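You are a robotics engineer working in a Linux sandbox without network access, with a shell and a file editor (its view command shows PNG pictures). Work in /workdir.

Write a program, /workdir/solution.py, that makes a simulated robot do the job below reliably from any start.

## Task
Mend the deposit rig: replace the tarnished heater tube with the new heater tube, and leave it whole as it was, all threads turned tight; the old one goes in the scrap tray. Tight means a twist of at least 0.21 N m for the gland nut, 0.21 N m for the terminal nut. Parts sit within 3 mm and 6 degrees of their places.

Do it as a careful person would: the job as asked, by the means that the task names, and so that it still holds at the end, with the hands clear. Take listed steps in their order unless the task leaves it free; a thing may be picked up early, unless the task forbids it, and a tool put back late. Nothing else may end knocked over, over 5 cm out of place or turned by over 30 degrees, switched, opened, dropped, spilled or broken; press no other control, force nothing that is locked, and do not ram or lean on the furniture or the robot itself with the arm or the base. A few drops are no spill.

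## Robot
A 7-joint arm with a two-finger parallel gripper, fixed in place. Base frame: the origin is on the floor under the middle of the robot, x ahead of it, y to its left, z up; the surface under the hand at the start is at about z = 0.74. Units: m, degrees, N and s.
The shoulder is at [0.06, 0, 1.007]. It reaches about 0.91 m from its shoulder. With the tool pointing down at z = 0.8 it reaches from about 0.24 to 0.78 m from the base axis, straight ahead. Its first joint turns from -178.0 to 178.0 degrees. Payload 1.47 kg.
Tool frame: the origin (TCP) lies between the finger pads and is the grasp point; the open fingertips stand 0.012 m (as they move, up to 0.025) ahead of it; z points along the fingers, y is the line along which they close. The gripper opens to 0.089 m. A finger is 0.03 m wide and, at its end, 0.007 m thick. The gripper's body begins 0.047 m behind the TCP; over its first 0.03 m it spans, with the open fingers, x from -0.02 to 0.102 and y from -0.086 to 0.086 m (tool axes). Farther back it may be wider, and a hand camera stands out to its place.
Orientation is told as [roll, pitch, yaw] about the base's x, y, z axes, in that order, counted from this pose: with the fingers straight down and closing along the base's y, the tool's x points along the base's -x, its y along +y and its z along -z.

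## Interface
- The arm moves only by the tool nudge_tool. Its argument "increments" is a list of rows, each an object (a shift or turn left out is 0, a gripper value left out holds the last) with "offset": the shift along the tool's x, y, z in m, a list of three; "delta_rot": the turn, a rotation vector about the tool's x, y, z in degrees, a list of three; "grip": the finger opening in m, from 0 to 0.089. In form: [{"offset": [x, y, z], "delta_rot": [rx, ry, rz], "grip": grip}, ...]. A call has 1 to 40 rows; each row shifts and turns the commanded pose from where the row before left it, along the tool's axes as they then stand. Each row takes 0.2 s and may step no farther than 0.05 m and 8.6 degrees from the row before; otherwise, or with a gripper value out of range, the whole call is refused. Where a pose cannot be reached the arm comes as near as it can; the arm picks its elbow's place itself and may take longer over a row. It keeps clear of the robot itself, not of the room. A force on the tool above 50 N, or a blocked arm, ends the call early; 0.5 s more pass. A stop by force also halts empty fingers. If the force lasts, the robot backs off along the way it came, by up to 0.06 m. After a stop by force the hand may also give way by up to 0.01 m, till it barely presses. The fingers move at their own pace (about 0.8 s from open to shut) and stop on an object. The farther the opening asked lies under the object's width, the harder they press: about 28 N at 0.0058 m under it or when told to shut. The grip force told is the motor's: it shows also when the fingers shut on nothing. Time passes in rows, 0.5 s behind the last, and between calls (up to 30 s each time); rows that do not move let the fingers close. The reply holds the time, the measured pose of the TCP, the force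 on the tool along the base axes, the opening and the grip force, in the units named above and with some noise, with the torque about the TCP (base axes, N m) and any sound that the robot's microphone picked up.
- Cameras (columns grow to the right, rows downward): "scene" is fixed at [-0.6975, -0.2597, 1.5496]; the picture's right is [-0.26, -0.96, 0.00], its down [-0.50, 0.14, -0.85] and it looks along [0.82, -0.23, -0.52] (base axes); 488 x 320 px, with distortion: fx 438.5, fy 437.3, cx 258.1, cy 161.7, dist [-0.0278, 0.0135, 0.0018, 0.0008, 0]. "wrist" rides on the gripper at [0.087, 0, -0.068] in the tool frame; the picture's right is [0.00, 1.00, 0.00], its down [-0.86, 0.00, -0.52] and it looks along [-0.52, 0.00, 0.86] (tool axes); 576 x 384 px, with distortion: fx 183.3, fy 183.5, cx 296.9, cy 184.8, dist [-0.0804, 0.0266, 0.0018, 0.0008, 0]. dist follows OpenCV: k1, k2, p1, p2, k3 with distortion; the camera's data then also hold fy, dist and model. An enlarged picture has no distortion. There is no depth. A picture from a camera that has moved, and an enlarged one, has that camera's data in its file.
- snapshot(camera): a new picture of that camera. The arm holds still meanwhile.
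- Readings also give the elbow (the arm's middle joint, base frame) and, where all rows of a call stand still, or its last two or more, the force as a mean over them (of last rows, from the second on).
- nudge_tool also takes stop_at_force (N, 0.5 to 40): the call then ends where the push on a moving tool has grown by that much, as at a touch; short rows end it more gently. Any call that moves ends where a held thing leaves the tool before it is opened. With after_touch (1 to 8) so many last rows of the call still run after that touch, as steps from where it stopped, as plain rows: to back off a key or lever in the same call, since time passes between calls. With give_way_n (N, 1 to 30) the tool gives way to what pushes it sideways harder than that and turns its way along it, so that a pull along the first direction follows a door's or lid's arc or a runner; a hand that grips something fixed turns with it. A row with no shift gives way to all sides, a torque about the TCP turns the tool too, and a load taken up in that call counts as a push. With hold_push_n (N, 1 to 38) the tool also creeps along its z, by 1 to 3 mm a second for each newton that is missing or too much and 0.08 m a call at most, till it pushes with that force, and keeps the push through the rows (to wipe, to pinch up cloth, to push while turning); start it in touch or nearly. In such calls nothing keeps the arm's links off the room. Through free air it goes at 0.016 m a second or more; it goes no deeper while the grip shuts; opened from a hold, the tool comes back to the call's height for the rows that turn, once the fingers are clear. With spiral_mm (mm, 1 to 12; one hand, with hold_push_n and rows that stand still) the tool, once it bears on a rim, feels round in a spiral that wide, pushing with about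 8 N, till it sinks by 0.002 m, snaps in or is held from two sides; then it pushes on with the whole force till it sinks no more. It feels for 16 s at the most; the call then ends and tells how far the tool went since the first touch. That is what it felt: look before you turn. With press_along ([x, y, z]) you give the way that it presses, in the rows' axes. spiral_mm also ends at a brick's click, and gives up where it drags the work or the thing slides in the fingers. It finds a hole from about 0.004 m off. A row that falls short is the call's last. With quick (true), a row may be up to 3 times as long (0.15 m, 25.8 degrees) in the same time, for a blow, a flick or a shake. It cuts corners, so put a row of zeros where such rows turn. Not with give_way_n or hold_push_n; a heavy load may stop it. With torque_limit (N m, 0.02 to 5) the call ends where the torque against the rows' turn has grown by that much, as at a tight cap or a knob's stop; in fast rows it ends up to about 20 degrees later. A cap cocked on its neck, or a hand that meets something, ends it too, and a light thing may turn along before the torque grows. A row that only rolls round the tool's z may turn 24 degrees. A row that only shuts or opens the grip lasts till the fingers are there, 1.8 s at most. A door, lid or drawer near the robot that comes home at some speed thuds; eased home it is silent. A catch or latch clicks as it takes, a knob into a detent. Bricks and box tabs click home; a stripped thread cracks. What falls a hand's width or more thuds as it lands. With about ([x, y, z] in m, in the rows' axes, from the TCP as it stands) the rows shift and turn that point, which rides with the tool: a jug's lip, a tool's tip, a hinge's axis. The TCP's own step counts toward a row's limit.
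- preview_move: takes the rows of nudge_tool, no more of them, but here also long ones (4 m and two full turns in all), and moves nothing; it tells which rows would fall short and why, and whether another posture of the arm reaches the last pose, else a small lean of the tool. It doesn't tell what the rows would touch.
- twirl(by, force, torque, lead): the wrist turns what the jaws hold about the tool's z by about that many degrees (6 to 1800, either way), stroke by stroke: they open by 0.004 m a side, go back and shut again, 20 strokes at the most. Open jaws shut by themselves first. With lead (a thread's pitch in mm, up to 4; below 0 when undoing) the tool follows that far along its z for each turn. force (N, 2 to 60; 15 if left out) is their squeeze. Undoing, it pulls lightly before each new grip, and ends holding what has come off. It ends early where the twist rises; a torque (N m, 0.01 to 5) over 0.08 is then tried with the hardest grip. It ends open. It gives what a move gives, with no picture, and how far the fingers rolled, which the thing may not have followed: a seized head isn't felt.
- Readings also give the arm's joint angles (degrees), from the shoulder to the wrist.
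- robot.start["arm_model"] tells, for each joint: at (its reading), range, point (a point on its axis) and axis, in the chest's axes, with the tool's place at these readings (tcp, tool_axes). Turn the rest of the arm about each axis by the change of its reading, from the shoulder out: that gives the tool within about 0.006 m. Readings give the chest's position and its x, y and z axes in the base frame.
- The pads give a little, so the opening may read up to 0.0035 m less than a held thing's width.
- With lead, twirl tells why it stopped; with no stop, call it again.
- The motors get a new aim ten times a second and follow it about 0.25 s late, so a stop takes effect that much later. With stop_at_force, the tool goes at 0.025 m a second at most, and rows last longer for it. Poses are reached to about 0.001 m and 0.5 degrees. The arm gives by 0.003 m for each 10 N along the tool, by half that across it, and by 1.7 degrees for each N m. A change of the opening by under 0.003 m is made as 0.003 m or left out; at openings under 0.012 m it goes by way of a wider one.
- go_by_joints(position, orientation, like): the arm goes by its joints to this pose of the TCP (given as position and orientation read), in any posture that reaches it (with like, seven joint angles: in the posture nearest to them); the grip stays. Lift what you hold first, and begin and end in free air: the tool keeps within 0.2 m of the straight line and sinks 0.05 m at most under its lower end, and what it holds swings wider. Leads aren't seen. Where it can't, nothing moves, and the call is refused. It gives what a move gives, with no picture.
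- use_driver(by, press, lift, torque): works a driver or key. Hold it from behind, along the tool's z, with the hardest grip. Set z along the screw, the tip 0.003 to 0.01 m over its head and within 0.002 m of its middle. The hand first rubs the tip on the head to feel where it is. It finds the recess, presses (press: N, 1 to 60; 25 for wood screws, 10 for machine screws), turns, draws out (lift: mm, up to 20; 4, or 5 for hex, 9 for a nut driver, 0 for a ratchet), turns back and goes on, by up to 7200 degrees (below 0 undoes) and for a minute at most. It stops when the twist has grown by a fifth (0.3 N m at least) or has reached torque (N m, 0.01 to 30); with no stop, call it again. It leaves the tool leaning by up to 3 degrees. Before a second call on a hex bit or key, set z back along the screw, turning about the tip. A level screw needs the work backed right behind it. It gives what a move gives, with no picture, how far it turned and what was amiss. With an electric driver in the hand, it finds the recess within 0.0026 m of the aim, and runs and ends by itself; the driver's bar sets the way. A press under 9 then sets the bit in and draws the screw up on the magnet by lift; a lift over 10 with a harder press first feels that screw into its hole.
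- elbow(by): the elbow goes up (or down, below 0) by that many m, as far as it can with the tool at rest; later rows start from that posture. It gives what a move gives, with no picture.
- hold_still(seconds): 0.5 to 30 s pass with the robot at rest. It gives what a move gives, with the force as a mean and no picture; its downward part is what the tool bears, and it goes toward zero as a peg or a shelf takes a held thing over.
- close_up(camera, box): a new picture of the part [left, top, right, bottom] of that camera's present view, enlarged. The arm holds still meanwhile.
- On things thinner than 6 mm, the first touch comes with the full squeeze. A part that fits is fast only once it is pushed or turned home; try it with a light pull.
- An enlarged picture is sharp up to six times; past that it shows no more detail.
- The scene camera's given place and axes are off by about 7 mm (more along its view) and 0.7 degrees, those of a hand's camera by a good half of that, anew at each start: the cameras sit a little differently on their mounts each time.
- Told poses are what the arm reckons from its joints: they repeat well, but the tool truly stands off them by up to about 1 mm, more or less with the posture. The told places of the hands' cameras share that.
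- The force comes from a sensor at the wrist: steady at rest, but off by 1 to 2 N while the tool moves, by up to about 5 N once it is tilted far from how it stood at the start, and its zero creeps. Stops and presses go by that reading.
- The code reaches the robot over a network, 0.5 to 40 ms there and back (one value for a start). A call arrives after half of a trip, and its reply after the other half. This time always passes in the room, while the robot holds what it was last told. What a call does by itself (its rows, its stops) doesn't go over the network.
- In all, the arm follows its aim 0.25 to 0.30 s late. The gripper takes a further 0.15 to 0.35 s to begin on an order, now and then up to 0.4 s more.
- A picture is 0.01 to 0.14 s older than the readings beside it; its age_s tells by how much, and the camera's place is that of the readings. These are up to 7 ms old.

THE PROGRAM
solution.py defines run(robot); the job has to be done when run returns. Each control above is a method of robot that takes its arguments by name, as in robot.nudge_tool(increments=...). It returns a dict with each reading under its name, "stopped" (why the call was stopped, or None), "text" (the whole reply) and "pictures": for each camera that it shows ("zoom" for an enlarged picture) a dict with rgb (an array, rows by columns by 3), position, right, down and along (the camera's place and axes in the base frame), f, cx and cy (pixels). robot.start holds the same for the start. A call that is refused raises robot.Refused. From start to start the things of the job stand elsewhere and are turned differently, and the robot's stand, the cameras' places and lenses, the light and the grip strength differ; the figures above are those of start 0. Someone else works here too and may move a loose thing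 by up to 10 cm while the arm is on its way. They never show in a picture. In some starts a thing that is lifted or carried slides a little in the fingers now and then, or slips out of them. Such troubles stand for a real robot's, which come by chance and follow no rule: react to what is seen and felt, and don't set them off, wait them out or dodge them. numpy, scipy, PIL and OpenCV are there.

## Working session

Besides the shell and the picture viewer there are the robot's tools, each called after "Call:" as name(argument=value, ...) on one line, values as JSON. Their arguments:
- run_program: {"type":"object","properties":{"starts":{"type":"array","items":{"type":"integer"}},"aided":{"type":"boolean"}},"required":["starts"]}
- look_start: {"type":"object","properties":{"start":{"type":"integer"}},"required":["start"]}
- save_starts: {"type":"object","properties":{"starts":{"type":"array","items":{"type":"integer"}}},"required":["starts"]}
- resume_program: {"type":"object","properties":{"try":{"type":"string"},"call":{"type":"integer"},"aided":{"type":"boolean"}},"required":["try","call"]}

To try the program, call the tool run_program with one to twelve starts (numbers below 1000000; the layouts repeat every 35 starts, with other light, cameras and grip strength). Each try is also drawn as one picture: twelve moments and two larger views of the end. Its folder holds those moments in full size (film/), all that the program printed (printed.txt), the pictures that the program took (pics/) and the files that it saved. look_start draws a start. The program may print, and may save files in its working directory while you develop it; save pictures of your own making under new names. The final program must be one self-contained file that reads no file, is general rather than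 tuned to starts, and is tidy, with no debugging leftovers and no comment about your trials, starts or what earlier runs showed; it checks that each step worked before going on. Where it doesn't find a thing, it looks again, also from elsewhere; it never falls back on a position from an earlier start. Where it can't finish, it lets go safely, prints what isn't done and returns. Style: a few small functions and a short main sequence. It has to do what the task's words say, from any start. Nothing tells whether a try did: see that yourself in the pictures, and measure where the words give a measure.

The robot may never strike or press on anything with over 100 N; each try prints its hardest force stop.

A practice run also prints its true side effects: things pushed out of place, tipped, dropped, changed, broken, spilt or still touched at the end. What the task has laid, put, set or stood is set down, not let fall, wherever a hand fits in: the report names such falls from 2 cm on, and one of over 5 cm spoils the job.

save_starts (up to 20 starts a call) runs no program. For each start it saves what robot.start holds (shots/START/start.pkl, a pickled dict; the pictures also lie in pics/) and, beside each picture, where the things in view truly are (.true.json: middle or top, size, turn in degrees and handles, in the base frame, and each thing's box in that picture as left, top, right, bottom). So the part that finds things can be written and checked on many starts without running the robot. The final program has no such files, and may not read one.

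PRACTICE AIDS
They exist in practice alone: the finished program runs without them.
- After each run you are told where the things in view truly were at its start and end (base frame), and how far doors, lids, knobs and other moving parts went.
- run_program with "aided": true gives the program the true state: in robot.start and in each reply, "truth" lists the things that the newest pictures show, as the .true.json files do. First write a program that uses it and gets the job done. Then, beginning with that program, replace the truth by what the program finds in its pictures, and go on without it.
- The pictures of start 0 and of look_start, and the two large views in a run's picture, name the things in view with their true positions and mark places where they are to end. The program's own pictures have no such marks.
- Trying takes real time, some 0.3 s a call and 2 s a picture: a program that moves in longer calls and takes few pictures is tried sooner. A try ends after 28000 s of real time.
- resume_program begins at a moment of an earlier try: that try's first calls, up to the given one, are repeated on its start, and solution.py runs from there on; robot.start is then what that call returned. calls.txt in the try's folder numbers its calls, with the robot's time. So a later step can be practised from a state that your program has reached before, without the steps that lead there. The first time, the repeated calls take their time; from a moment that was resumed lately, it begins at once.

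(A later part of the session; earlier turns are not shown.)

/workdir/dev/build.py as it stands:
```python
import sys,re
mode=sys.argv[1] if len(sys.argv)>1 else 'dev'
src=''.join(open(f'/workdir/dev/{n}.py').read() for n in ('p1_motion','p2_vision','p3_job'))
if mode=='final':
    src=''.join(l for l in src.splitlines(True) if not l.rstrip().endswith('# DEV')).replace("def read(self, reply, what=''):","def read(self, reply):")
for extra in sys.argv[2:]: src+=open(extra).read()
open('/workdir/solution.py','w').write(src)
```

```bash
cd /workdir && sed -n 1,420p dev/p3_job.py
```

```text
# ---------------------------------------------------------------- the things on the bench

SPAN = 0.055                                # from the bore to the post
NECK_TOP = 0.8645
RIG_TOP = 0.915                             # of the tube and the stud
TURNING = 17                                # the hand's lean on a part that it is to turn by a quarter


@dataclass(eq=False)
class Part:
    name: str
    shape: object
    tint: object
    size: tuple                             # length, width between the fingers, height
    waist: float                            # where the fingers take it, above its foot
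    hold: float                             # height of the TCP above its foot, for a grip on the rig
    seat: float                             # height of its foot in the whole rig
    rest: float                             # ... and at most, when it has only been put on
    pitch: float = 0.0                      # of its thread, in mm
    home: object = None                     # where its foot belongs
    place: object = None                    # where its foot was last seen or left
    axes: object = None

    def middle(self):
        return self.place + self.axes[:, 2] * self.size[2] / 2

    def lying(self, spot, axes):
        """Its pose when it lies with these axes on that spot."""
        rise = self.size[2 if abs(axes[2, 2]) > 0.7 else 1] / 2
        return spot + rise * UP - axes[:, 2] * self.size[2] / 2, axes

    def ways_to_lie(self, spot):
        if self.shape is BAR:
            ways = [turn('z', yaw) for yaw in range(0, 180, 3)]
        elif self.shape is TUBE:
            ways = [turn('yz', (90, yaw)) for yaw in range(0, 180, 2)]
        else:
            ways = [LEVEL, turn('y', 180)] + [turn('yz', (90, yaw)) for yaw in range(0, 360, 10)]
        return [self.lying(spot, axes) for axes in ways]

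    def columns(self):
        """The room that it takes, as upright columns (top, radius)."""
        length, width, height = self.size
        way = self.axes[:, 0] * (length - width) + self.axes[:, 2] * max(0, height - width)
        return [(self.middle() + way * k + min(width, height) / 2 * UP, width / 2) for k in np.linspace(-0.5, 0.5, 7)]


class Bench:
    """What is known of the rig and the things round it."""

    def __init__(self):
        self.nut = Part('terminal nut', NUT, RED, (0.028, 0.028, 0.017), 0.012, 0.028, 0.900, 0.911, 1.25)
        self.bar = Part('bus bar', BAR, COPPER, (0.134, 0.022, 0.010), 0.005, 0.0265, 0.890, 0.894)
        self.gland = Part('gland nut', GLAND, BRASS, (0.030, 0.030, 0.025), 0.012, 0.027, 0.855, 0.864, 1.5)
        self.bush = Part('insulator bush', BUSH, TEAL, (0.015, 0.015, 0.017), 0.012, 0.0345, 0.857, 0.862)
        self.old = Part('tarnished tube', TUBE, None, (0.006, 0.006, 0.161), 0.143, 0.146, 0.754, 0.760)
        self.new = Part('new tube', TUBE, None, (0.006, 0.006, 0.161), 0.143, 0.146, 0.754, 0.760)
        self.parts = [self.nut, self.bar, self.gland, self.bush, self.old, self.new]
        self.bore = self.yaw = self.tray = self.holder = None

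    def set_rig(self, post, bore):
        self.bore, self.yaw = at_height(bore, TABLE), heading(post - bore)
        for part in self.parts:
            part.home = at_height(post if part in (self.nut, self.bar) else bore, part.seat)

    def at(self, along, left, z=TABLE):
        """A point told from the bore: along the bar towards the post, and to the left of that."""
        return at_height(self.bore + turn('z', self.yaw) @ [along, left, 0], z)

    def on_floor(self, point):
        """The spot under a point: on the rig's base plate, in the tray or on the table."""
        for middle, axes, half, z in ((self.at(0.03, 0), turn('z', self.yaw), (0.07, 0.05), 0.748),
                                      (self.tray.place, self.tray.axes, (0.107, 0.047), 0.744)):
            if (np.abs((point - middle) @ axes)[:2] < half).all():
                return at_height(point, z)
        return at_height(point, TABLE)

    def columns(self, but):
        """All that stands in the way, but for one part, as upright columns (top, radius)."""
        columns = [(self.at(0, 0, RIG_TOP), 0.012), (self.at(SPAN, 0, RIG_TOP), 0.012), (self.at(0, 0.03, 0.85), 0.015)]
        rim = [(x, y) for x in np.linspace(-0.107, 0.107, 15) for y in np.linspace(-0.047, 0.047, 7)
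               if abs(x) > 0.1 or abs(y) > 0.04]
        columns += [(self.tray.place + self.tray.axes @ [x, y, 0.022], 0.004) for x, y in rim]
        columns += [(self.holder.place + self.holder.axes @ [x, y, 0.048], 0.016)
                    for x in np.linspace(-0.034, 0.034, 4) for y in (-0.016, 0.016)]
        return columns + [column for part in self.parts if part is not but for column in part.columns()]

    def clearance(self, part, tcp, axes):
        """How far the hand, open round a part, stays from everything else."""
        balls = np.array([(*at_height(top, z), radius) for top, radius in self.columns(part)
                          for z in np.arange(top[2] - radius, TABLE - radius, -0.01)])
        local, finger = (balls[:, :3] - tcp) @ axes, part.size[1] / 2 + 0.015
        boxes = [((-0.016, -finger, -0.02), (0.016, finger, FINGERTIPS)),
                 ((-0.02, -finger - 0.03, -0.05), (0.02, finger + 0.03, -0.005)),
                 ((-0.03, -0.075, -0.09), (0.11, 0.075, -0.047)),
                 ((-0.05, -0.06, -0.35), (0.11, 0.06, -0.09))]
        gaps = [np.linalg.norm(local - np.clip(local, low, high), axis=1) for low, high in boxes]
        return (np.min(gaps, axis=0) - balls[:, 3]).min()

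    def free_spots(self, part):
        """Spots on the table with room for a part, the nearest to the rig first."""
        spots = [self.at(along, left) for along in (-0.14, -0.21) for left in np.arange(-0.36, 0.2, 0.07)]
        room = max(part.size) / 2 + 0.035
        spots = [spot for spot in spots if 0.28 < apart(spot, SHOULDER) < reach_at(TRAVEL)
                 and all(apart(spot, top) > room + radius for top, radius in self.columns(part))]
        return sorted(spots, key=lambda spot: apart(spot, self.at(0, -0.08)))


# ---------------------------------------------------------------- the hand and what it holds

class Hand:
    """Takes, carries and lets go of parts. `offset` and `attitude` are the held part's pose in the tool's frame."""

    def __init__(self, arm, camera):
        self.arm, self.camera = arm, camera
        self.part = self.offset = self.attitude = None

    def reach_for(self, part, tcp, axes):
        """Lowers the open fingers round a part."""
        self.arm.grip(part.size[1] + 0.016)
        self.arm.travel(tcp + 0.04 * UP, axes)
        if not self.arm.go(tcp, step=0.01, touch=5) and self.arm.tcp[2] > tcp[2] + 0.004:
            raise Trouble(f'the fingers met something at the {part.name}')

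    def take(self, part, tcp, axes):
        self.reach_for(part, tcp, axes)
        self.arm.grip(0.0)
        self.note(part)

    def note(self, part):
        """Checks that the fingers have closed on a part, and notes how it sits in them."""
        if abs(self.arm.width - part.size[1]) > 0.003:
            raise Trouble(f'the {part.name} is not in the fingers')
        self.part = part
        top = self.arm.axes.T @ part.axes[:, 2]
        self.attitude = turn('y', np.degrees(np.arctan2(top[0], top[2])))
        self.offset = self.arm.axes.T @ (part.place - self.arm.tcp) * [1, 0, 1]

    def pose(self):
        return self.arm.tcp + self.arm.axes @ self.offset, self.arm.axes @ self.attitude

    def measure(self):
        """Looks how the held part sits in the fingers now; False if that cannot be made out."""
        part, pads = self.part, np.array([0, 0, 0.015])
        view = self.camera.look(part.shape, [self.pose()], 0.012)
        tool = view.tool
        poses = [(view.tcp + tool @ (pads + turn('y', tilt) @ (self.offset - pads)),
                  tool @ turn('y', tilt) @ self.attitude) for tilt in range(-15, 16, 3)]
        fit = search(view, part.shape, poses, 0.014, tool.T[[0, 2]])
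        fit = refine(view, part.shape, fit, (4, 1, 4, 0.3, 3, 0.3), tool, part.waist)
        log('      hold', view.n, part.name, fit.score, 'was', self.offset * 1000, 'is', tool.T @ (fit.place - view.tcp) * 1000, 'z', tool.T @ fit.axes[:, 2], fit.place, true(part.name))  # DEV
        if fit.score > SEEN:
            self.offset, self.attitude = tool.T @ (fit.place - view.tcp), tool.T @ fit.axes
        return fit.score > SEEN

    def lean_for(self, tilt):
        """The hand's lean at which the held part's top is tilted that far towards the camera's side."""
        return wrap(tilt - np.degrees(np.arctan2(self.attitude[0, 2], -self.attitude[2, 2])))

    def bring(self, foot, axes, **how):
        return self.arm.go(foot - axes @ self.offset, axes, **how)

    def lift(self, height):
        """Draws the held part straight up until its foot is that high."""
        rise = height - self.pose()[0][2]
        if rise > 0 and not self.arm.go(self.arm.aim + rise * UP, step=0.01, touch=15):
            raise Trouble(f'the {self.part.name} does not come up')

    def carry(self, foot, axes):
        hanging = max(-(pose @ self.offset)[2] for pose in (axes, self.arm.aim_axes))
        self.arm.travel(foot - axes @ self.offset, axes, max(TRAVEL - 0.015, RIG_TOP + 0.02 + hanging))

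    def lower(self, foot, axes):
        """Lowers the held part until it, or a finger, bears on something."""
        self.bring(foot - 0.008 * UP, axes, step=0.003, touch=3)
        log('      lowered', self.part.name, self.pose()[0])  # DEV

    def let_go(self):
        part, self.part = self.part, None
        part.place, part.axes = self.pose()
        self.arm.grip(part.size[1] + 0.012)

    def withdraw(self):
        self.arm.go(within_reach(self.arm.aim + 0.05 * UP), step=0.02)


# ---------------------------------------------------------------- the job

class Job:
    def __init__(self, robot):
        self.arm = Arm(robot)
        self.camera = HandCamera(self.arm)
        self.hand = Hand(self.arm, self.camera)
        self.bench = Bench()

    # ------------------------------------------------------------ finding things

    def rig_candidates(self):
        guesses = [g for picture in self.arm.robot.start['pictures'].values() for g in rig_guesses(View(picture))]
        spots = [place for score, place, _ in sorted(guesses, key=lambda g: -g[0]) if score > 3]
        for spot in spots + [SHOULDER + 0.55 * towards(side) for side in (0, -45, 45, -90, 90)]:
            self.arm.unfold(within_reach(at_height(spot - 0.1 * towards(bearing(spot)), 1.1)))
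            for score, place, yaw in rig_guesses(self.camera.overview()):
                log('rig guess', score, place, yaw)  # DEV
                if score > 2:
                    yield at_height(place, self.bench.nut.seat), yaw

    def find_rig(self):
        for post, yaw in self.rig_candidates():
            self.arm.go(within_reach(at_height(post, 1.04)), hand(bearing(post)))
            nut = self.camera.sight(NUT, [(post, LEVEL)], 0.03, RED, (15, 15, 15, 0, 0, 0))
            if nut:
                return self.measure_rig(at_height(nut.place, post[2]), yaw)
        raise Trouble('the rig was not found')

    def measure_rig(self, post, yaw):
        arm, camera, bench = self.arm, self.camera, self.bench
        views = []
        for side, z in ((0, 1.02), (-100, 1.02), (-100, 0.945), (0, 0.945), (100, 0.945), (100, 1.02)):
            arm.go(within_reach(at_height(post, z)), hand(bearing(post) + side))
            views.append(camera.look(NUT, [(post, LEVEL)], 0.015))
        post = camera.calibrate(views, NUT, post)
        poses = [(at_height(post, bench.bar.seat), turn('z', yaw + k)) for k in range(-30, 31, 2)]
        bar = camera.sight(BAR, poses, 0.002, COPPER)
        if not bar:
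            raise Trouble('the bus bar was not found')
        bench.set_rig(post, post - SPAN * bar.axes[:, 0])
        for part in bench.parts:
            part.place, part.axes = part.home, bar.axes

    def find_tray(self):
        """Looks for the tray from where the hand is, near where it was or should be."""
        bench = self.bench
        _, place, axes = bench.tray or (0, bench.at(0.04, -0.25), turn('z', bench.yaw - 90))
        for reach, spread in ((0.01, 3), (0.12, 45)):
            poses = [(place, turn('z', k) @ axes) for k in range(-spread, spread + 1, 3)]
            tray = self.camera.sight(TRAY, poses, reach)
            log('tray', true('scrap tray'))  # DEV
            if tray and tray.score > 0.6:
                bench.tray = tray
                return
        raise Trouble('the scrap tray was not found')

    def find_holder(self):
        """Finds the holder, and the new tube if that stands in it."""
        bench, tube = self.bench, self.bench.new
        for along, left in ((0.02, 0.14), (-0.1, 0.25), (0.15, 0.25)):
            self.arm.travel(within_reach(bench.at(along, left, 1.04)), hand(bench.yaw), 1.04)
            for patch in self.camera.overview().patches(BLUE, TABLE + 0.03, 0.008):
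                if apart(patch, bench.at(0.05, 0.15)) > 0.3:
                    continue
                self.arm.go(within_reach(at_height(patch, TRAVEL)), hand(bearing(patch)))
                poses = [(at_height(patch, TABLE), turn('z', yaw)) for yaw in range(0, 180, 4)]
                holder = self.camera.sight(HOLDER, poses, 0.025, BLUE)
                log('holder', patch, true('heater tube holder'))  # DEV
                if holder:
                    bench.holder = holder
                    holes = [(holder.place + holder.axes @ [k, 0, 0.004], LEVEL) for k in (-0.024, 0.024)]
                    return self.seen(tube, self.camera.sight(TUBE_TOP, holes, 0.006))
        raise Trouble('the holder was not found')

    def survey(self):
        """Finds the rig, the tray and the new tube before anything is taken apart."""
        bench = self.bench
        if bench.bore is None:
            self.find_rig()
        self.arm.travel(within_reach(bench.at(0.02, -0.2, 1.02)), hand(bench.yaw - 90), 1.02)
        self.find_tray()
        if not self.find_holder():
            raise Trouble('the new tube was not found')

    def seen(self, part, fit):
        log('   seen', part.name, fit and fit.place, true(part.name))  # DEV
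        if fit:
            part.place, part.axes = fit.place, fit.axes
        return fit is not None

    def on_rig(self, part):
        """Looks whether a part is on the rig, seated or higher up."""
        bench = self.bench
        shape, highest = (TUBE_TOP, 0.8) if part.shape is TUBE else (part.shape, RIG_TOP + 0.002)
        for low, high in ((part.seat - 0.003, part.rest + 0.002), (part.rest, highest)):
            self.arm.travel(within_reach(at_height(part.home, max(0.95, high + part.size[2] + 0.04))), hand(bench.yaw))
            poses = [(at_height(part.home, z), turn('z', bench.yaw)) for z in np.arange(low, high, 0.002)]
            leeway = (0.3, 2, 2, 0, 0, 2) if part.shape is BAR else (2, 2, 2, 0, 0, 0)
            if self.seen(part, self.camera.sight(shape, poses, 0.003, part.tint, leeway)):
                return True
        return False

    def lies_near(self, part, point, reach):
        """Looks whether a part lies on the bench near that point, any way up."""
        self.arm.travel(within_reach(at_height(point, TRAVEL)), hand(self.bench.yaw - 90))
        poses = part.ways_to_lie(self.bench.on_floor(point))
        return self.seen(part, self.camera.sight(part.shape, poses, reach, part.tint, (3, 3, 1, 1, 1, 5)))

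    def locate(self, part):
        """Finds a part that may have been moved or may have fallen."""
        bench, last = self.bench, part.middle()
        if last[2] < TABLE + 0.03 and self.lies_near(part, last, 0.012) or self.on_rig(part):
            return
        for spot in (last, bench.at(-0.12, -0.1), bench.at(0.03, -0.25), bench.at(-0.08, 0.15), bench.at(0.12, 0)):
            for side in (-90, 60):
                self.arm.travel(within_reach(at_height(spot, TRAVEL)), hand(bench.yaw + side))
                for patch in self.camera.overview().patches(part.tint, TABLE + 0.01, part.size[0] * part.size[1]):
                    log('   patch', patch, true(part.name))  # DEV
                    if apart(patch, spot) < 0.25 and self.lies_near(part, patch, 0.015):
                        return
        raise Trouble(f'the {part.name} was not found')

    # ------------------------------------------------------------ taking and setting down

    def unscrew(self, part):
        self.hand.reach_for(part, part.place + part.hold * UP, hand(self.bench.yaw))
        for _ in range(8):
            stop = self.arm.twirl(by=-1500, lead=-part.pitch)
            if 'come off' in stop:
                part.place = at_height(part.place, self.arm.tcp[2] - part.hold)
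                return self.hand.note(part)
            if stop:
                break
        raise Trouble(f'the {part.name} has not come off its thread')

    def take_from_rig(self, part):
        if part.pitch and part.place[2] < part.rest + 0.003:
            self.unscrew(part)
        else:
            self.hand.take(part, part.place + part.hold * UP, hand(self.bench.yaw))
        self.hand.lift(RIG_TOP + 0.007)

    def take_from_table(self, part):
        """Takes a part by the grip that has room and lets it be stood up soonest."""
        bench, top = self.bench, part.axes[:, 2]
        if part.shape is BAR or abs(top[2]) < 0.7:
            sides = heading(part.axes[:, 0] if part.shape is BAR else top) + np.array([0, 180])
        else:
            sides = bench.yaw + np.arange(-90, 270, 15)
        grips, floor = [], bench.on_floor(part.middle())[2]
        for side in sides:
            for lean in (0, TURNING, 30, -15, -30, -45):
                axes, tilt = hand(side, lean), np.degrees(np.arctan2(top @ towards(side), top[2]))
                gap = 0.0045 if part is bench.bush and top[2] > 0.7 else 0.0015
                tips = at_height(part.place + part.waist * top, floor + gap + 0.015 * abs(axes[2, 0]))
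                tcp = tips - FINGERTIPS * axes[:, 2]
                cost = (abs(self.best_tilt(lean - tilt)) + abs(lean) + abs(wrap(side - bench.yaw + 90)) / 20
                        + 20000 * max(0, 0.012 - bench.clearance(part, tcp, axes)))
                grips.append((cost, tcp, axes))
                log('        grip', round(side), lean, round(cost), bench.clearance(part, tcp, axes)) if cost < 40 else None  # DEV
        self.hand.take(part, *min(grips, key=lambda grip: grip[0])[1:])
        self.hand.lift(self.hand.pose()[0][2] + 0.02)

    @staticmethod
    def best_tilt(upright_lean):
        """The least tilt at which a part can be laid on the table, if the hand holds it upright at that lean."""
        return next((tilt for tilt in (0, 90, -90) if TURNING - 95 < wrap(upright_lean + tilt) < 35), 180)

    def set_down(self):
        """Sets the held part on a free spot, as nearly upright as the hand can turn it."""
        bench, part = self.bench, self.hand.part
        tilt = self.best_tilt(self.hand.lean_for(0))
        plans = []
        for rank, spot in enumerate(bench.free_spots(part)):
            for side in (-90, -45, 0, 45, 90):
                axes = hand(bench.yaw + side, self.hand.lean_for(tilt))
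                foot, _ = part.lying(spot, axes @ self.hand.attitude)
                tcp = foot - axes @ self.hand.offset
                cramped = max(0, 0.02 - bench.clearance(part, tcp, axes)) + max(0, 0.33 - apart(tcp - 0.25 * axes[:, 2], SHOULDER))
                plans.append((rank + (side + 90) / 100 + 1000 * cramped, spot, bench.yaw + side, foot, axes))
        _, spot, side, foot, axes = min(plans, key=lambda plan: plan[0])
        self.hand.carry(foot + 0.035 * UP, axes)
        self.hand.measure()
        axes = hand(side, self.hand.lean_for(tilt))
        self.hand.lower(part.lying(spot, axes @ self.hand.attitude)[0], axes)
        self.hand.let_go()
        self.hand.withdraw()

    def fetch(self, part):
        """Ends with the part upright in an upright hand, after standing it up if it has toppled."""
        for _ in range(4):
            if part.place[2] > 0.8:
                return self.take_from_rig(part)
            self.take_from_table(part)
            if abs(self.hand.lean_for(0)) < 10:
                return
            self.set_down()
            self.locate(part)
        raise Trouble(f'the {part.name} could not be stood up')

    # ------------------------------------------------------------ the steps

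    def take_off(self, part):
        bench = self.bench
        self.locate(part)
        if part.place[2] > 0.8:
            if part.pitch and part.place[2] < part.seat + 0.002:
                part.home = at_height(part.place, part.seat)
                bench.set_rig(bench.nut.home, bench.gland.home)
            self.take_from_rig(part)
            self.set_down()

    def scrap_old_tube(self):
        arm, bench, tube = self.arm, self.bench, self.bench.old
        if not self.hand.part:
            self.locate(tube)
            axes = hand(bearing(bench.bore) + 235, 60)
            tcp = tube.place + tube.waist * UP - 0.018 * axes[:, 2]
            arm.go(tcp + 0.09 * UP, axes)
            self.hand.take(tube, tcp, axes)
            self.hand.lift(RIG_TOP + 0.007)
        side = heading(bench.tray.axes[:, 0])
        near_end = bench.tray.place - 0.08 * towards(side)
        arm.go(at_height(near_end, 1.05), hand(side, self.hand.lean_for(0)))
        arm.go(at_height(near_end, 0.95), hand(side, self.hand.lean_for(-90)))
        self.find_tray()
        side = heading(bench.tray.axes[:, 0])
        for height in (0.06, 0.025, 0):
            axes = hand(side, self.hand.lean_for(-90))
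            foot, _ = tube.lying(at_height(bench.tray.place, 0.744 + height), axes @ self.hand.attitude)
            self.hand.bring(foot, axes) if height else self.hand.lower(foot, axes)
```

```bash
cd /workdir && sed -n 420,900p dev/p3_job.py; cat dev/t7.py
```

```text
            self.hand.bring(foot, axes) if height else self.hand.lower(foot, axes)
            self.hand.measure() if height == 0.06 else None
        self.hand.let_go()
        arm.go(arm.aim + 0.12 * UP)
        ok = self.seen(tube, self.camera.sight(TUBE, tube.ways_to_lie(at_height(bench.tray.place, 0.744))[::1], 0.03))  # DEV
        arm.go(bench.at(0, -0.12, TRAVEL), hand(bench.yaw))

    def put_on(self, top):
        """Lowers the held part past `top`, where it enters, to where it comes to rest."""
        part, side = self.hand.part, self.bench.yaw
        self.hand.carry(top + 0.018 * UP, hand(side, self.hand.lean_for(0)))
        if not self.hand.measure():
            raise Trouble(f'the {part.name} is not seen in the fingers')
        axes = hand(side, self.hand.lean_for(0))
        top = top + AIM_OFF  # DEV
        self.hand.bring(top + 0.004 * UP, axes)
        for _ in range(4):
            foot = self.hand.pose()[0]
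            self.hand.lower(at_height(part.home if foot[2] < top[2] - 0.005 else foot, part.seat), axes)
            if self.hand.pose()[0][2] < part.rest:
                return self.hand.let_go()
            self.arm.feel()
        raise Trouble(f'the {part.name} does not go on')

    def fit_new_tube(self):
        bench, tube = self.bench, self.bench.new
        if not self.hand.part:
            if not self.find_holder():
                raise Trouble('the new tube is not in its holder')
            beyond = max(0.0, apart(tube.place, SHOULDER) - reach_at(0.945))
            axes = hand(bearing(tube.place), -np.degrees(np.arcsin(min(beyond / 0.2, 0.5))))
            self.hand.take(tube, tube.place + tube.hold * UP, axes)
            self.hand.lift(0.796)
        self.put_on(at_height(tube.home, NECK_TOP))
        self.check(tube)

    def tighten(self, part):
        self.arm.go(at_height(part.home, part.place[2] + part.hold), hand(self.bench.yaw))
        for _ in range(6):
            stop = self.arm.twirl(by=1800, lead=part.pitch, torque=0.3)
            if 'torque asked for' in stop:
                return
            if stop:
                break
        raise Trouble(f'the {part.name} has not come tight')

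    def check(self, part):
        self.hand.withdraw()
        if not self.on_rig(part) or abs(part.place[2] - part.seat) > 0.002:
            raise Trouble(f'the {part.name} is not seated')

    def put_back(self, part):
        bench = self.bench
        self.locate(part)
        self.fetch(part)
        self.put_on(at_height(bench.new.place if part is bench.bush else part.home, RIG_TOP))
        if part.pitch:
            self.tighten(part)
        self.check(part)

    def recover(self):
        """Brings the hand up and frees it of all but a tube."""
        self.arm.rest()
        self.camera.overview()  # DEV
        part = self.hand.part
        if part and self.arm.width > 0.003:
            if part.shape is not TUBE:
                self.hand.lift(RIG_TOP + 0.007)
                self.set_down()
            return
        if part:
            part.place, self.hand.part = self.hand.pose()[0], None
        self.arm.grip(min(self.arm.width + 0.016, 0.06))
        self.arm.go(within_reach(at_height(self.arm.aim, max(self.arm.aim[2], TRAVEL))))


AIM_OFF = np.zeros(3)  # DEV
def steps(job):
    bench = job.bench
    parts = [bench.nut, bench.bar, bench.gland, bench.bush]
    return ([('find the rig, the tray and the new tube', job.survey)]
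            + [(f'take off the {part.name}', partial(job.take_off, part)) for part in parts]
            + [('put the tarnished tube in the scrap tray', job.scrap_old_tube), ('fit the new tube', job.fit_new_tube)]
            + [(f'put back the {part.name}', partial(job.put_back, part)) for part in reversed(parts)])


def attempt(job, step):
    """Tries a step a few times; True once it has worked."""
    for _ in range(4):
        try:
            step()
            return True
        except (Trouble, job.arm.robot.Refused) as trouble:
            log('TROUBLE', trouble)  # DEV
            with suppress(Trouble, job.arm.robot.Refused):
                job.recover()
        finally:  # DEV
            dump()  # DEV
    return False


def run(robot):
    robot = Counted(robot)  # DEV
    job = Job(robot)
    first = resume(job)  # DEV
    todo = steps(job)
    for done, (name, step) in enumerate(todo):
        if done < first: continue  # DEV
        save(job, done, name)  # DEV
        if not attempt(job, step):
            print('Not done:', '; '.join(name for name, _ in todo[done:]))
            return
from off import *
import time
b=S.Bench(); b.set_rig(np.array([.665,.07,.9]),np.array([.61,.07,.9]))
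for p in b.parts: p.place,p.axes=p.home,S.LEVEL
b.tray=S.Fit(1,b.at(.04,-.25),S.turn('z',-90)); b.holder=S.Fit(1,np.array([.529,.219,.74]),S.turn('z',-72)); b.new.place=np.array([.536,.196,.744])
for p in b.parts[:4]:
    t=time.time(); sp=b.free_spots(p); p.place=sp[0]; p.axes=S.turn('z',-90)
    print(p.name,(sp[0]-b.bore)*100,len(sp),[round(b.clearance(p,sp[0]+.027*S.UP,S.hand(s))*1000) for s in (-90,-45,0,45,90)],time.time()-t)
```

```bash
cd /workdir && sed -i 's/key=lambda spot: apart(spot, self.at(0, -0.08)))/key=lambda spot: apart(spot, self.at(0, -0.16)))/' dev/p3_job.py && python dev/build.py dev && cd dev && python t7.py; cat off.py; cat fits.py; ls /workdir/runs | tail -8
```

```text
terminal nut [-14. -15.   0.] 15 [71, 52, 57, 54, 61] 0.015457868576049805
bus bar [-14. -29.   0.] 7 [74, 52, 57, 52, 63] 0.013860464096069336
gland nut [-14.  -8.   0.] 11 [40, 25, 17, 25, 40] 0.013456106185913086
insulator bush [-14.  -1.   0.] 10 [39, 19, 13, 2, 23] 0.013092517852783203
"""offline helpers"""
import sys,pickle,glob,os,numpy as np,cv2
os.chdir('/workdir/dev'); sys.path.insert(0,'/workdir')
import solution as S
np.set_printoptions(precision=2,suppress=True,linewidth=200)
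def load(d):
    d=glob.glob(f'/workdir/runs/*{d}*')[0]
    L=pickle.load(open(d+'/shots.pkl','rb'))
    for s in L: s['rgb']=cv2.imdecode(s['rgb'],1)
    return L
def view(s,error=None):
    pic=dict(rgb=s['rgb'],f=s['focus'][0],fy=s['focus'][1],cx=s['centre'][0],cy=s['centre'][1],dist=s['dist'])
    v=S.View(pic,s['eye'],s['axes']); v.tcp=s['tcp']; v.tool=s['tool']; v.told=s['tool']@S.HandCamera.AXES
    if error is not None: v.eye,v.axes=S.HandCamera.pose(S.HandCamera,v.tcp,v.told,error)
    return v
from scipy.optimize import least_squares
HC=S.HandCamera
def calib(L):
    V=[view(s,np.zeros(6)) for s in L[2:8]]
    post=np.array(L[2]['truth']['terminal nut']['centre']); post[2]=.9
    loc=[]
    for v in V:
        _,p,_=S.search(v,S.NUT,post,[S.LEVEL],0.015)
        for k in range(3): sc,p,a=S.refine([v],S.NUT,p,S.LEVEL,[8,8,8,1,1,0])
        loc.append(v.axes.T@(p-v.eye))
    def res(x):
        out=[]
        for v,l in zip(V,loc):
            e,a=HC.pose(HC,v.tcp,v.told,x[:6]); out.append((e+a@l-S.at_height(x[6:],.9))/0.0004)
        return np.r_[np.ravel(out),x[:3]/.004,x[3:6]/.007]
    return least_squares(res,np.r_[np.zeros(6),post[:2]],x_scale=1e-3).x[:6]
def overlay(v,shape,p,a,k=3,box=None):
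    im=cv2.resize(v.rgb[:,:,::-1],None,fx=k,fy=k,interpolation=cv2.INTER_CUBIC)
    for u,w in (v.outline(shape,p,a)[1]+.5)*k-.5:
        if abs(u)<9000 and abs(w)<9000: cv2.circle(im,(int(u*16),int(w*16)),20,(0,255,255),-1,cv2.LINE_AA,4)
    return im if box is None else im[box[1]*k:box[3]*k,box[0]*k:box[2]*k]
"""fits.py RUN first last [cols scale] -> pics/s.png with the fitted outlines"""
import sys,pickle,cv2,glob,numpy as np
def load(run):
    d=glob.glob(f'/workdir/runs/{int(run):03d}_*')[0]
    S=pickle.load(open(d+'/shots.pkl','rb'))
    for s in S: s['rgb']=cv2.imdecode(s['rgb'],1)
    return S
def draw(s,tag=''):
    im=np.ascontiguousarray(s['rgb'][:,:,::-1]).copy()
    for f in s['fits'][-2:]:
        for u,v in f['pixels']:
            if abs(u)<5000 and abs(v)<5000: cv2.circle(im,(int(u*16),int(v*16)),16,(0,255,255),-1,cv2.LINE_AA,4)
    cv2.putText(im,tag+f"{s['n']} "+' '.join(f"{(f['shape'] or ['?'])[0]} {f['score']:.2f}" for f in s['fits'][-3:]),(4,18),0,0.6,(255,0,255),2)
    return im
def sheet(ims,n,scale):
    ims=[cv2.resize(i,(int(576*scale),int(384*scale)),interpolation=cv2.INTER_AREA) for i in ims]
    while len(ims)%n: ims.append(ims[0]*0)
    cv2.imwrite('/workdir/pics/s.png',np.vstack([np.hstack(ims[k:k+n]) for k in range(0,len(ims),n)]))
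if __name__=='__main__':
    S=load(sys.argv[1]); a,b=int(sys.argv[2]),int(sys.argv[3])
    sheet([draw(s) for s in S[a:b]],int(sys.argv[4]) if len(sys.argv)>4 else 5,float(sys.argv[5]) if len(sys.argv)>5 else 0.66)
    print(len(S))
019_start3
020_start3
021_start3
022_start3
023_start0
023_start1
023_start2
023_start4
```

Call:
run_program(starts=[0,2,3,4,5,6], aided=true)

```text
start 0: the program ran to its end; ended at 1097 s after 280 calls; force stops 0; side effects: none; picture: runs/024_start0/film.png
truly, at the start (base frame, m): new heater tube middle [0.509, -0.551, 0.824], turned 176.0 degrees; bus bar middle [0.37, -0.565, 0.895], turned -90.0 degrees; gland nut middle [0.37, -0.51, 0.867], turned -90.0 degrees; terminal nut middle [0.37, -0.565, 0.908], turned -90.0 degrees; tray top [0.12, -0.55, 0.744], turned 180.0 degrees; scrap tray middle [0.12, -0.55, 0.751], turned 180.0 degrees
truly, at the end (base frame, m): new heater tube middle [0.37, -0.51, 0.835], turned 133.0 degrees; bus bar middle [0.371, -0.565, 0.895], turned -91.0 degrees; gland nut middle [0.37, -0.51, 0.867], turned -49.0 degrees; terminal nut middle [0.37, -0.565, 0.908], turned 84.0 degrees; tarnished heater tube middle [0.116, -0.534, 0.747], turned -91.0 degrees; tray top [0.12, -0.55, 0.744], turned 180.0 degrees; heater tube holder middle [0.533, -0.553, 0.762], turned 176.0 degrees; leaflet middle [0.284, -0.828, 0.873], turned -168.0 degrees; scrap tray middle [0.12, -0.55, 0.751], turned 180.0 degrees

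start 2: the program ran to its end; ended at 1109 s after 179 calls; force stops 0; side effects: ht used is still touched; picture: runs/024_start2/film.png
truly, at the start (base frame, m): new heater tube middle [0.695, -0.266, 0.824], turned -68.0 degrees; bus bar middle [0.565, -0.33, 0.895], turned 0.0 degrees; gland nut middle [0.51, -0.33, 0.867], turned 0.0 degrees; terminal nut middle [0.565, -0.33, 0.908], turned 0.0 degrees; tray top [0.55, -0.58, 0.744], turned -90.0 degrees
truly, at the end (base frame, m): new heater tube middle [0.695, -0.266, 0.824], turned -68.0 degrees; insulator bush middle [0.301, -0.482, 0.748], turned -84.0 degrees; bus bar middle [0.37, -0.337, 0.745], turned -90.0 degrees; gland nut middle [0.372, -0.552, 0.753], turned 64.0 degrees; terminal nut middle [0.368, -0.478, 0.748], turned -88.0 degrees; tarnished heater tube middle [0.532, -0.41, 0.988], turned 47.0 degrees; tray top [0.55, -0.58, 0.744], turned -90.0 degrees; scrap tray middle [0.55, -0.58, 0.751], turned -90.0 degrees; heater tube holder middle [0.686, -0.244, 0.762], turned -68.0 degrees
Not done: put the tarnished tube in the scrap tray; fit the new tube; put back the insulator bush; put back the gland nut; put back the bus bar; put back the terminal nut

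start 3: the program ran to its end; ended at 1062 s after 288 calls; force stops 0; side effects: none; picture: runs/024_start3/film.png
truly, at the start (base frame, m): new heater tube middle [0.536, 0.196, 0.824], turned -72.0 degrees; bus bar middle [0.665, 0.07, 0.895], turned 0.0 degrees; gland nut middle [0.61, 0.07, 0.867], turned 0.0 degrees; terminal nut middle [0.665, 0.07, 0.908], turned 0.0 degrees; tray top [0.65, -0.18, 0.744], turned -90.0 degrees
truly, at the end (base frame, m): new heater tube middle [0.61, 0.07, 0.835], turned -90.0 degrees; bus bar middle [0.665, 0.069, 0.895], turned 0.0 degrees; gland nut middle [0.61, 0.07, 0.867], turned -102.0 degrees; terminal nut middle [0.665, 0.07, 0.908], turned -10.0 degrees; tarnished heater tube middle [0.651, -0.186, 0.747], turned 0.0 degrees; tray top [0.65, -0.18, 0.744], turned -90.0 degrees; heater tube holder middle [0.529, 0.219, 0.762], turned -72.0 degrees; leaflet middle [0.957, 0.095, 0.873], turned -103.0 degrees; scrap tray middle [0.65, -0.18, 0.751], turned -90.0 degrees

start 4: the program ran to its end; ended at 1027 s after 278 calls; force stops 0; side effects: none; picture: runs/024_start4/film.png
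truly, at the start (base frame, m): new heater tube middle [0.67, 0.276, 0.824], turned -67.0 degrees; bus bar middle [0.665, 0.07, 0.895], turned 0.0 degrees; gland nut middle [0.61, 0.07, 0.867], turned 0.0 degrees; terminal nut middle [0.665, 0.07, 0.908], turned 0.0 degrees; tray top [0.65, -0.18, 0.744], turned -90.0 degrees
truly, at the end (base frame, m): new heater tube middle [0.61, 0.07, 0.835], turned -90.0 degrees; bus bar middle [0.666, 0.07, 0.895], turned 0.0 degrees; gland nut middle [0.61, 0.07, 0.867], turned -5.0 degrees; terminal nut middle [0.665, 0.07, 0.908], turned -8.0 degrees; tarnished heater tube middle [0.649, -0.195, 0.747], turned 0.0 degrees; tray top [0.65, -0.18, 0.744], turned -90.0 degrees; leaflet middle [0.939, 0.056, 0.873], turned -78.0 degrees; heater tube holder middle [0.66, 0.298, 0.762], turned -67.0 degrees; scrap tray middle [0.65, -0.18, 0.751], turned -90.0 degrees

start 5: the program ran to its end; ended at 681 s after 231 calls; force stops 0; side effects: none; picture: runs/024_start5/film.png
truly, at the start (base frame, m): new heater tube middle [0.245, 0.533, 0.824], turned -41.0 degrees; bus bar middle [0.421, 0.52, 0.895], turned 45.0 degrees; gland nut middle [0.382, 0.481, 0.867], turned 45.0 degrees; terminal nut middle [0.421, 0.52, 0.908], turned 45.0 degrees; tarnished heater tube middle [0.382, 0.481, 0.834], turned 45.0 degrees; tray top [0.587, 0.332, 0.744], turned -45.0 degrees
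truly, at the end (base frame, m): new heater tube middle [0.42, 0.489, 0.753], turned 135.0 degrees; insulator bush middle [0.29, 0.375, 0.748], turned -45.0 degrees; bus bar middle [0.488, 0.177, 0.745], turned -45.0 degrees; gland nut middle [0.339, 0.326, 0.753], turned 135.0 degrees; terminal nut middle [0.389, 0.276, 0.748], turned -42.0 degrees; tarnished heater tube middle [0.59, 0.326, 0.747], turned 45.0 degrees; tray top [0.587, 0.333, 0.744], turned -45.0 degrees; heater tube holder middle [0.227, 0.548, 0.762], turned -41.0 degrees; leaflet middle [0.586, 0.786, 0.873], turned -55.0 degrees
Not done: fit the new tube; put back the insulator bush; put back the gland nut; put back the bus bar; put back the terminal nut

start 6: the program ran to its end; ended at 535 s after 147 calls; force stops 0; side effects: ht used is still touched; picture: runs/024_start6/film.png
truly, at the start (base frame, m): new heater tube middle [0.639, -0.288, 0.824], turned -157.0 degrees; bus bar middle [0.52, -0.421, 0.895], turned -45.0 degrees; gland nut middle [0.481, -0.382, 0.867], turned -45.0 degrees; terminal nut middle [0.52, -0.421, 0.908], turned -45.0 degrees; tray top [0.332, -0.587, 0.744], turned -135.0 degrees
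truly, at the end (base frame, m): new heater tube middle [0.639, -0.288, 0.824], turned -157.0 degrees; insulator bush middle [0.374, -0.29, 0.748], turned -134.0 degrees; bus bar middle [0.177, -0.49, 0.745], turned -135.0 degrees; gland nut middle [0.324, -0.34, 0.753], turned -141.0 degrees; terminal nut middle [0.276, -0.39, 0.748], turned -133.0 degrees; tarnished heater tube middle [0.403, -0.512, 0.979], turned -15.0 degrees; tray top [0.332, -0.587, 0.744], turned -135.0 degrees; scrap tray middle [0.332, -0.587, 0.751], turned -135.0 degrees; leaflet middle [0.717, -0.618, 0.873], turned -150.0 degrees
Not done: put the tarnished tube in the scrap tray; fit the new tube; put back the insulator bush; put back the gland nut; put back the bus bar; put back the terminal nut
```

```bash
cd /workdir; for s in 2 5 6; do echo "#### $s"; grep -v '^   \.' runs/024_start$s/log.txt | grep -v '   grip' | sed -n '/===== 5/,$p' | cut -c1-260; done
```

```text
#### 2
===== 5 put the tarnished tube in the scrap tray call 152 t 1071.3
      sight 25 0.8076 None [0.5122, -0.3302, 0.7569] z [0.0, 0.0, 1.0] yaw 0.3802
   seen tarnished tube [0.5122, -0.3302, 0.7569] [[0.51, -0.33, 0.835], [0.754, 0.915], 10.0, 0]
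TROUBLE a pose is out of reach
TROUBLE a pose is out of reach
TROUBLE a pose is out of reach
TROUBLE a pose is out of reach
#### 5
===== 5 put the tarnished tube in the scrap tray call 121 t 516.5
      sight 21 0.79 None [0.3827, 0.4817, 0.7557] z [0.0, 0.0, 1.0] yaw 44.8437
   seen tarnished tube [0.3827, 0.4817, 0.7557] [[0.382, 0.481, 0.835], [0.754, 0.915], 45.0, 0]
      sight 22 0.7972 None [0.5879, 0.3333, 0.74] z [0.0, 0.0, 1.0] yaw -44.6883
tray [[0.587, 0.332, 0.751], [0.74, 0.762], -45.0, 0]
      hold 23 tarnished tube 0.7729 was [123.6, -0.0, 88.8245] is [123.1713, -0.0227, 78.9077] z [-0.8886, 0.0003, -0.4586] [0.6417, 0.2812, 0.817] [[0.589, 0.333, 0.809], [0.805, 0.813], 45.0, 90]
      lowered tarnished tube [0.6457, 0.2772, 0.7593]
      sight 24 0.8106 None [0.6469, 0.2692, 0.747] z [-0.7103, 0.7039, 0.0] yaw 140.6021
   seen tarnished tube [0.6469, 0.2692, 0.747] [[0.59, 0.326, 0.747], [0.743, 0.751], 45.0, 90]
===== 6 fit the new tube call 147 t 566.5
      sight 26 0.7872 0.7217 [0.2263, 0.5489, 0.74] z [0.0, 0.0, 1.0] yaw 139.2424
holder [0.2377, 0.5386, 0.77] [[0.227, 0.548, 0.762], [0.74, 0.784], -41.0, 0]
      sight 27 0.6931 None [0.2449, 0.5327, 0.744] z [0.0, 0.0, 1.0] yaw 0.0
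   seen new tube [0.2449, 0.5327, 0.744] [[0.245, 0.533, 0.824], [0.744, 0.905], -41.0, 0]
      hold 28 new tube 0.6975 was [-0.7734, -0.0, 144.8959] is [9.2959, -0.4678, 143.788] z [-0.0534, 0.0036, -0.9986] [0.3891, 0.4879, 0.8833] [[0.382, 0.481, 0.962], [0.882, 1.043], -67.0, 0]
      lowered new tube [0.3822, 0.4817, 0.8495]
      lowered new tube [0.381, 0.4735, 0.765]
      lowered new tube [0.3768, 0.4685, 0.747]
      sight 29 0.3655 None [0.3822, 0.477, 0.7559] z [0.0, 0.0, 1.0] yaw 44.8437
   seen new tube None [[0.42, 0.489, 0.753], [0.749, 0.757], 135.0, 90]
      sight 30 0.5531 None [0.3788, 0.4731, 0.7784] z [0.0, 0.0, 1.0] yaw 44.8437
   seen new tube [0.3788, 0.4731, 0.7784] [[0.42, 0.489, 0.753], [0.749, 0.757], 135.0, 90]
TROUBLE the new tube is not seated
      sight 33 0.8689 0.7095 [0.2263, 0.5489, 0.74] z [0.0, 0.0, 1.0] yaw 139.2039
holder [0.2384, 0.5366, 0.77] [[0.227, 0.548, 0.762], [0.74, 0.784], -41.0, 0]
      sight 34 0.0521 None [0.2493, 0.5365, 0.744] z [0.0, 0.0, 1.0] yaw -0.0
   seen new tube None [[0.42, 0.489, 0.753], [0.749, 0.757], 135.0, 90]
TROUBLE the new tube is not in its holder
      sight 37 0.8674 0.7101 [0.2263, 0.5488, 0.74] z [0.0, 0.0, 1.0] yaw 139.1513
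holder [0.2377, 0.5375, 0.77] [[0.227, 0.548, 0.762], [0.74, 0.784], -41.0, 0]
      sight 38 0.0739 None [0.2507, 0.5391, 0.744] z [0.0, 0.0, 1.0] yaw 0.0001
   seen new tube None [[0.42, 0.489, 0.753], [0.749, 0.757], 135.0, 90]
TROUBLE the new tube is not in its holder
      sight 41 0.8691 0.7108 [0.2262, 0.5491, 0.74] z [0.0, 0.0, 1.0] yaw 139.2267
holder [0.2372, 0.5385, 0.77] [[0.227, 0.548, 0.762], [0.74, 0.784], -41.0, 0]
      sight 42 0.0619 None [0.2496, 0.5389, 0.744] z [0.0, 0.0, 1.0] yaw 0.0
   seen new tube None [[0.42, 0.489, 0.753], [0.749, 0.757], 135.0, 90]
TROUBLE the new tube is not in its holder
#### 6
===== 5 put the tarnished tube in the scrap tray call 120 t 497.4
      sight 21 0.7731 None [0.4814, -0.3828, 0.7555] z [0.0, 0.0, 1.0] yaw -44.9999
   seen tarnished tube [0.4814, -0.3828, 0.7555] [[0.481, -0.382, 0.835], [0.754, 0.915], -45.0, 0]
TROUBLE a pose is out of reach
TROUBLE a pose is out of reach
TROUBLE a pose is out of reach
TROUBLE a pose is out of reach
```

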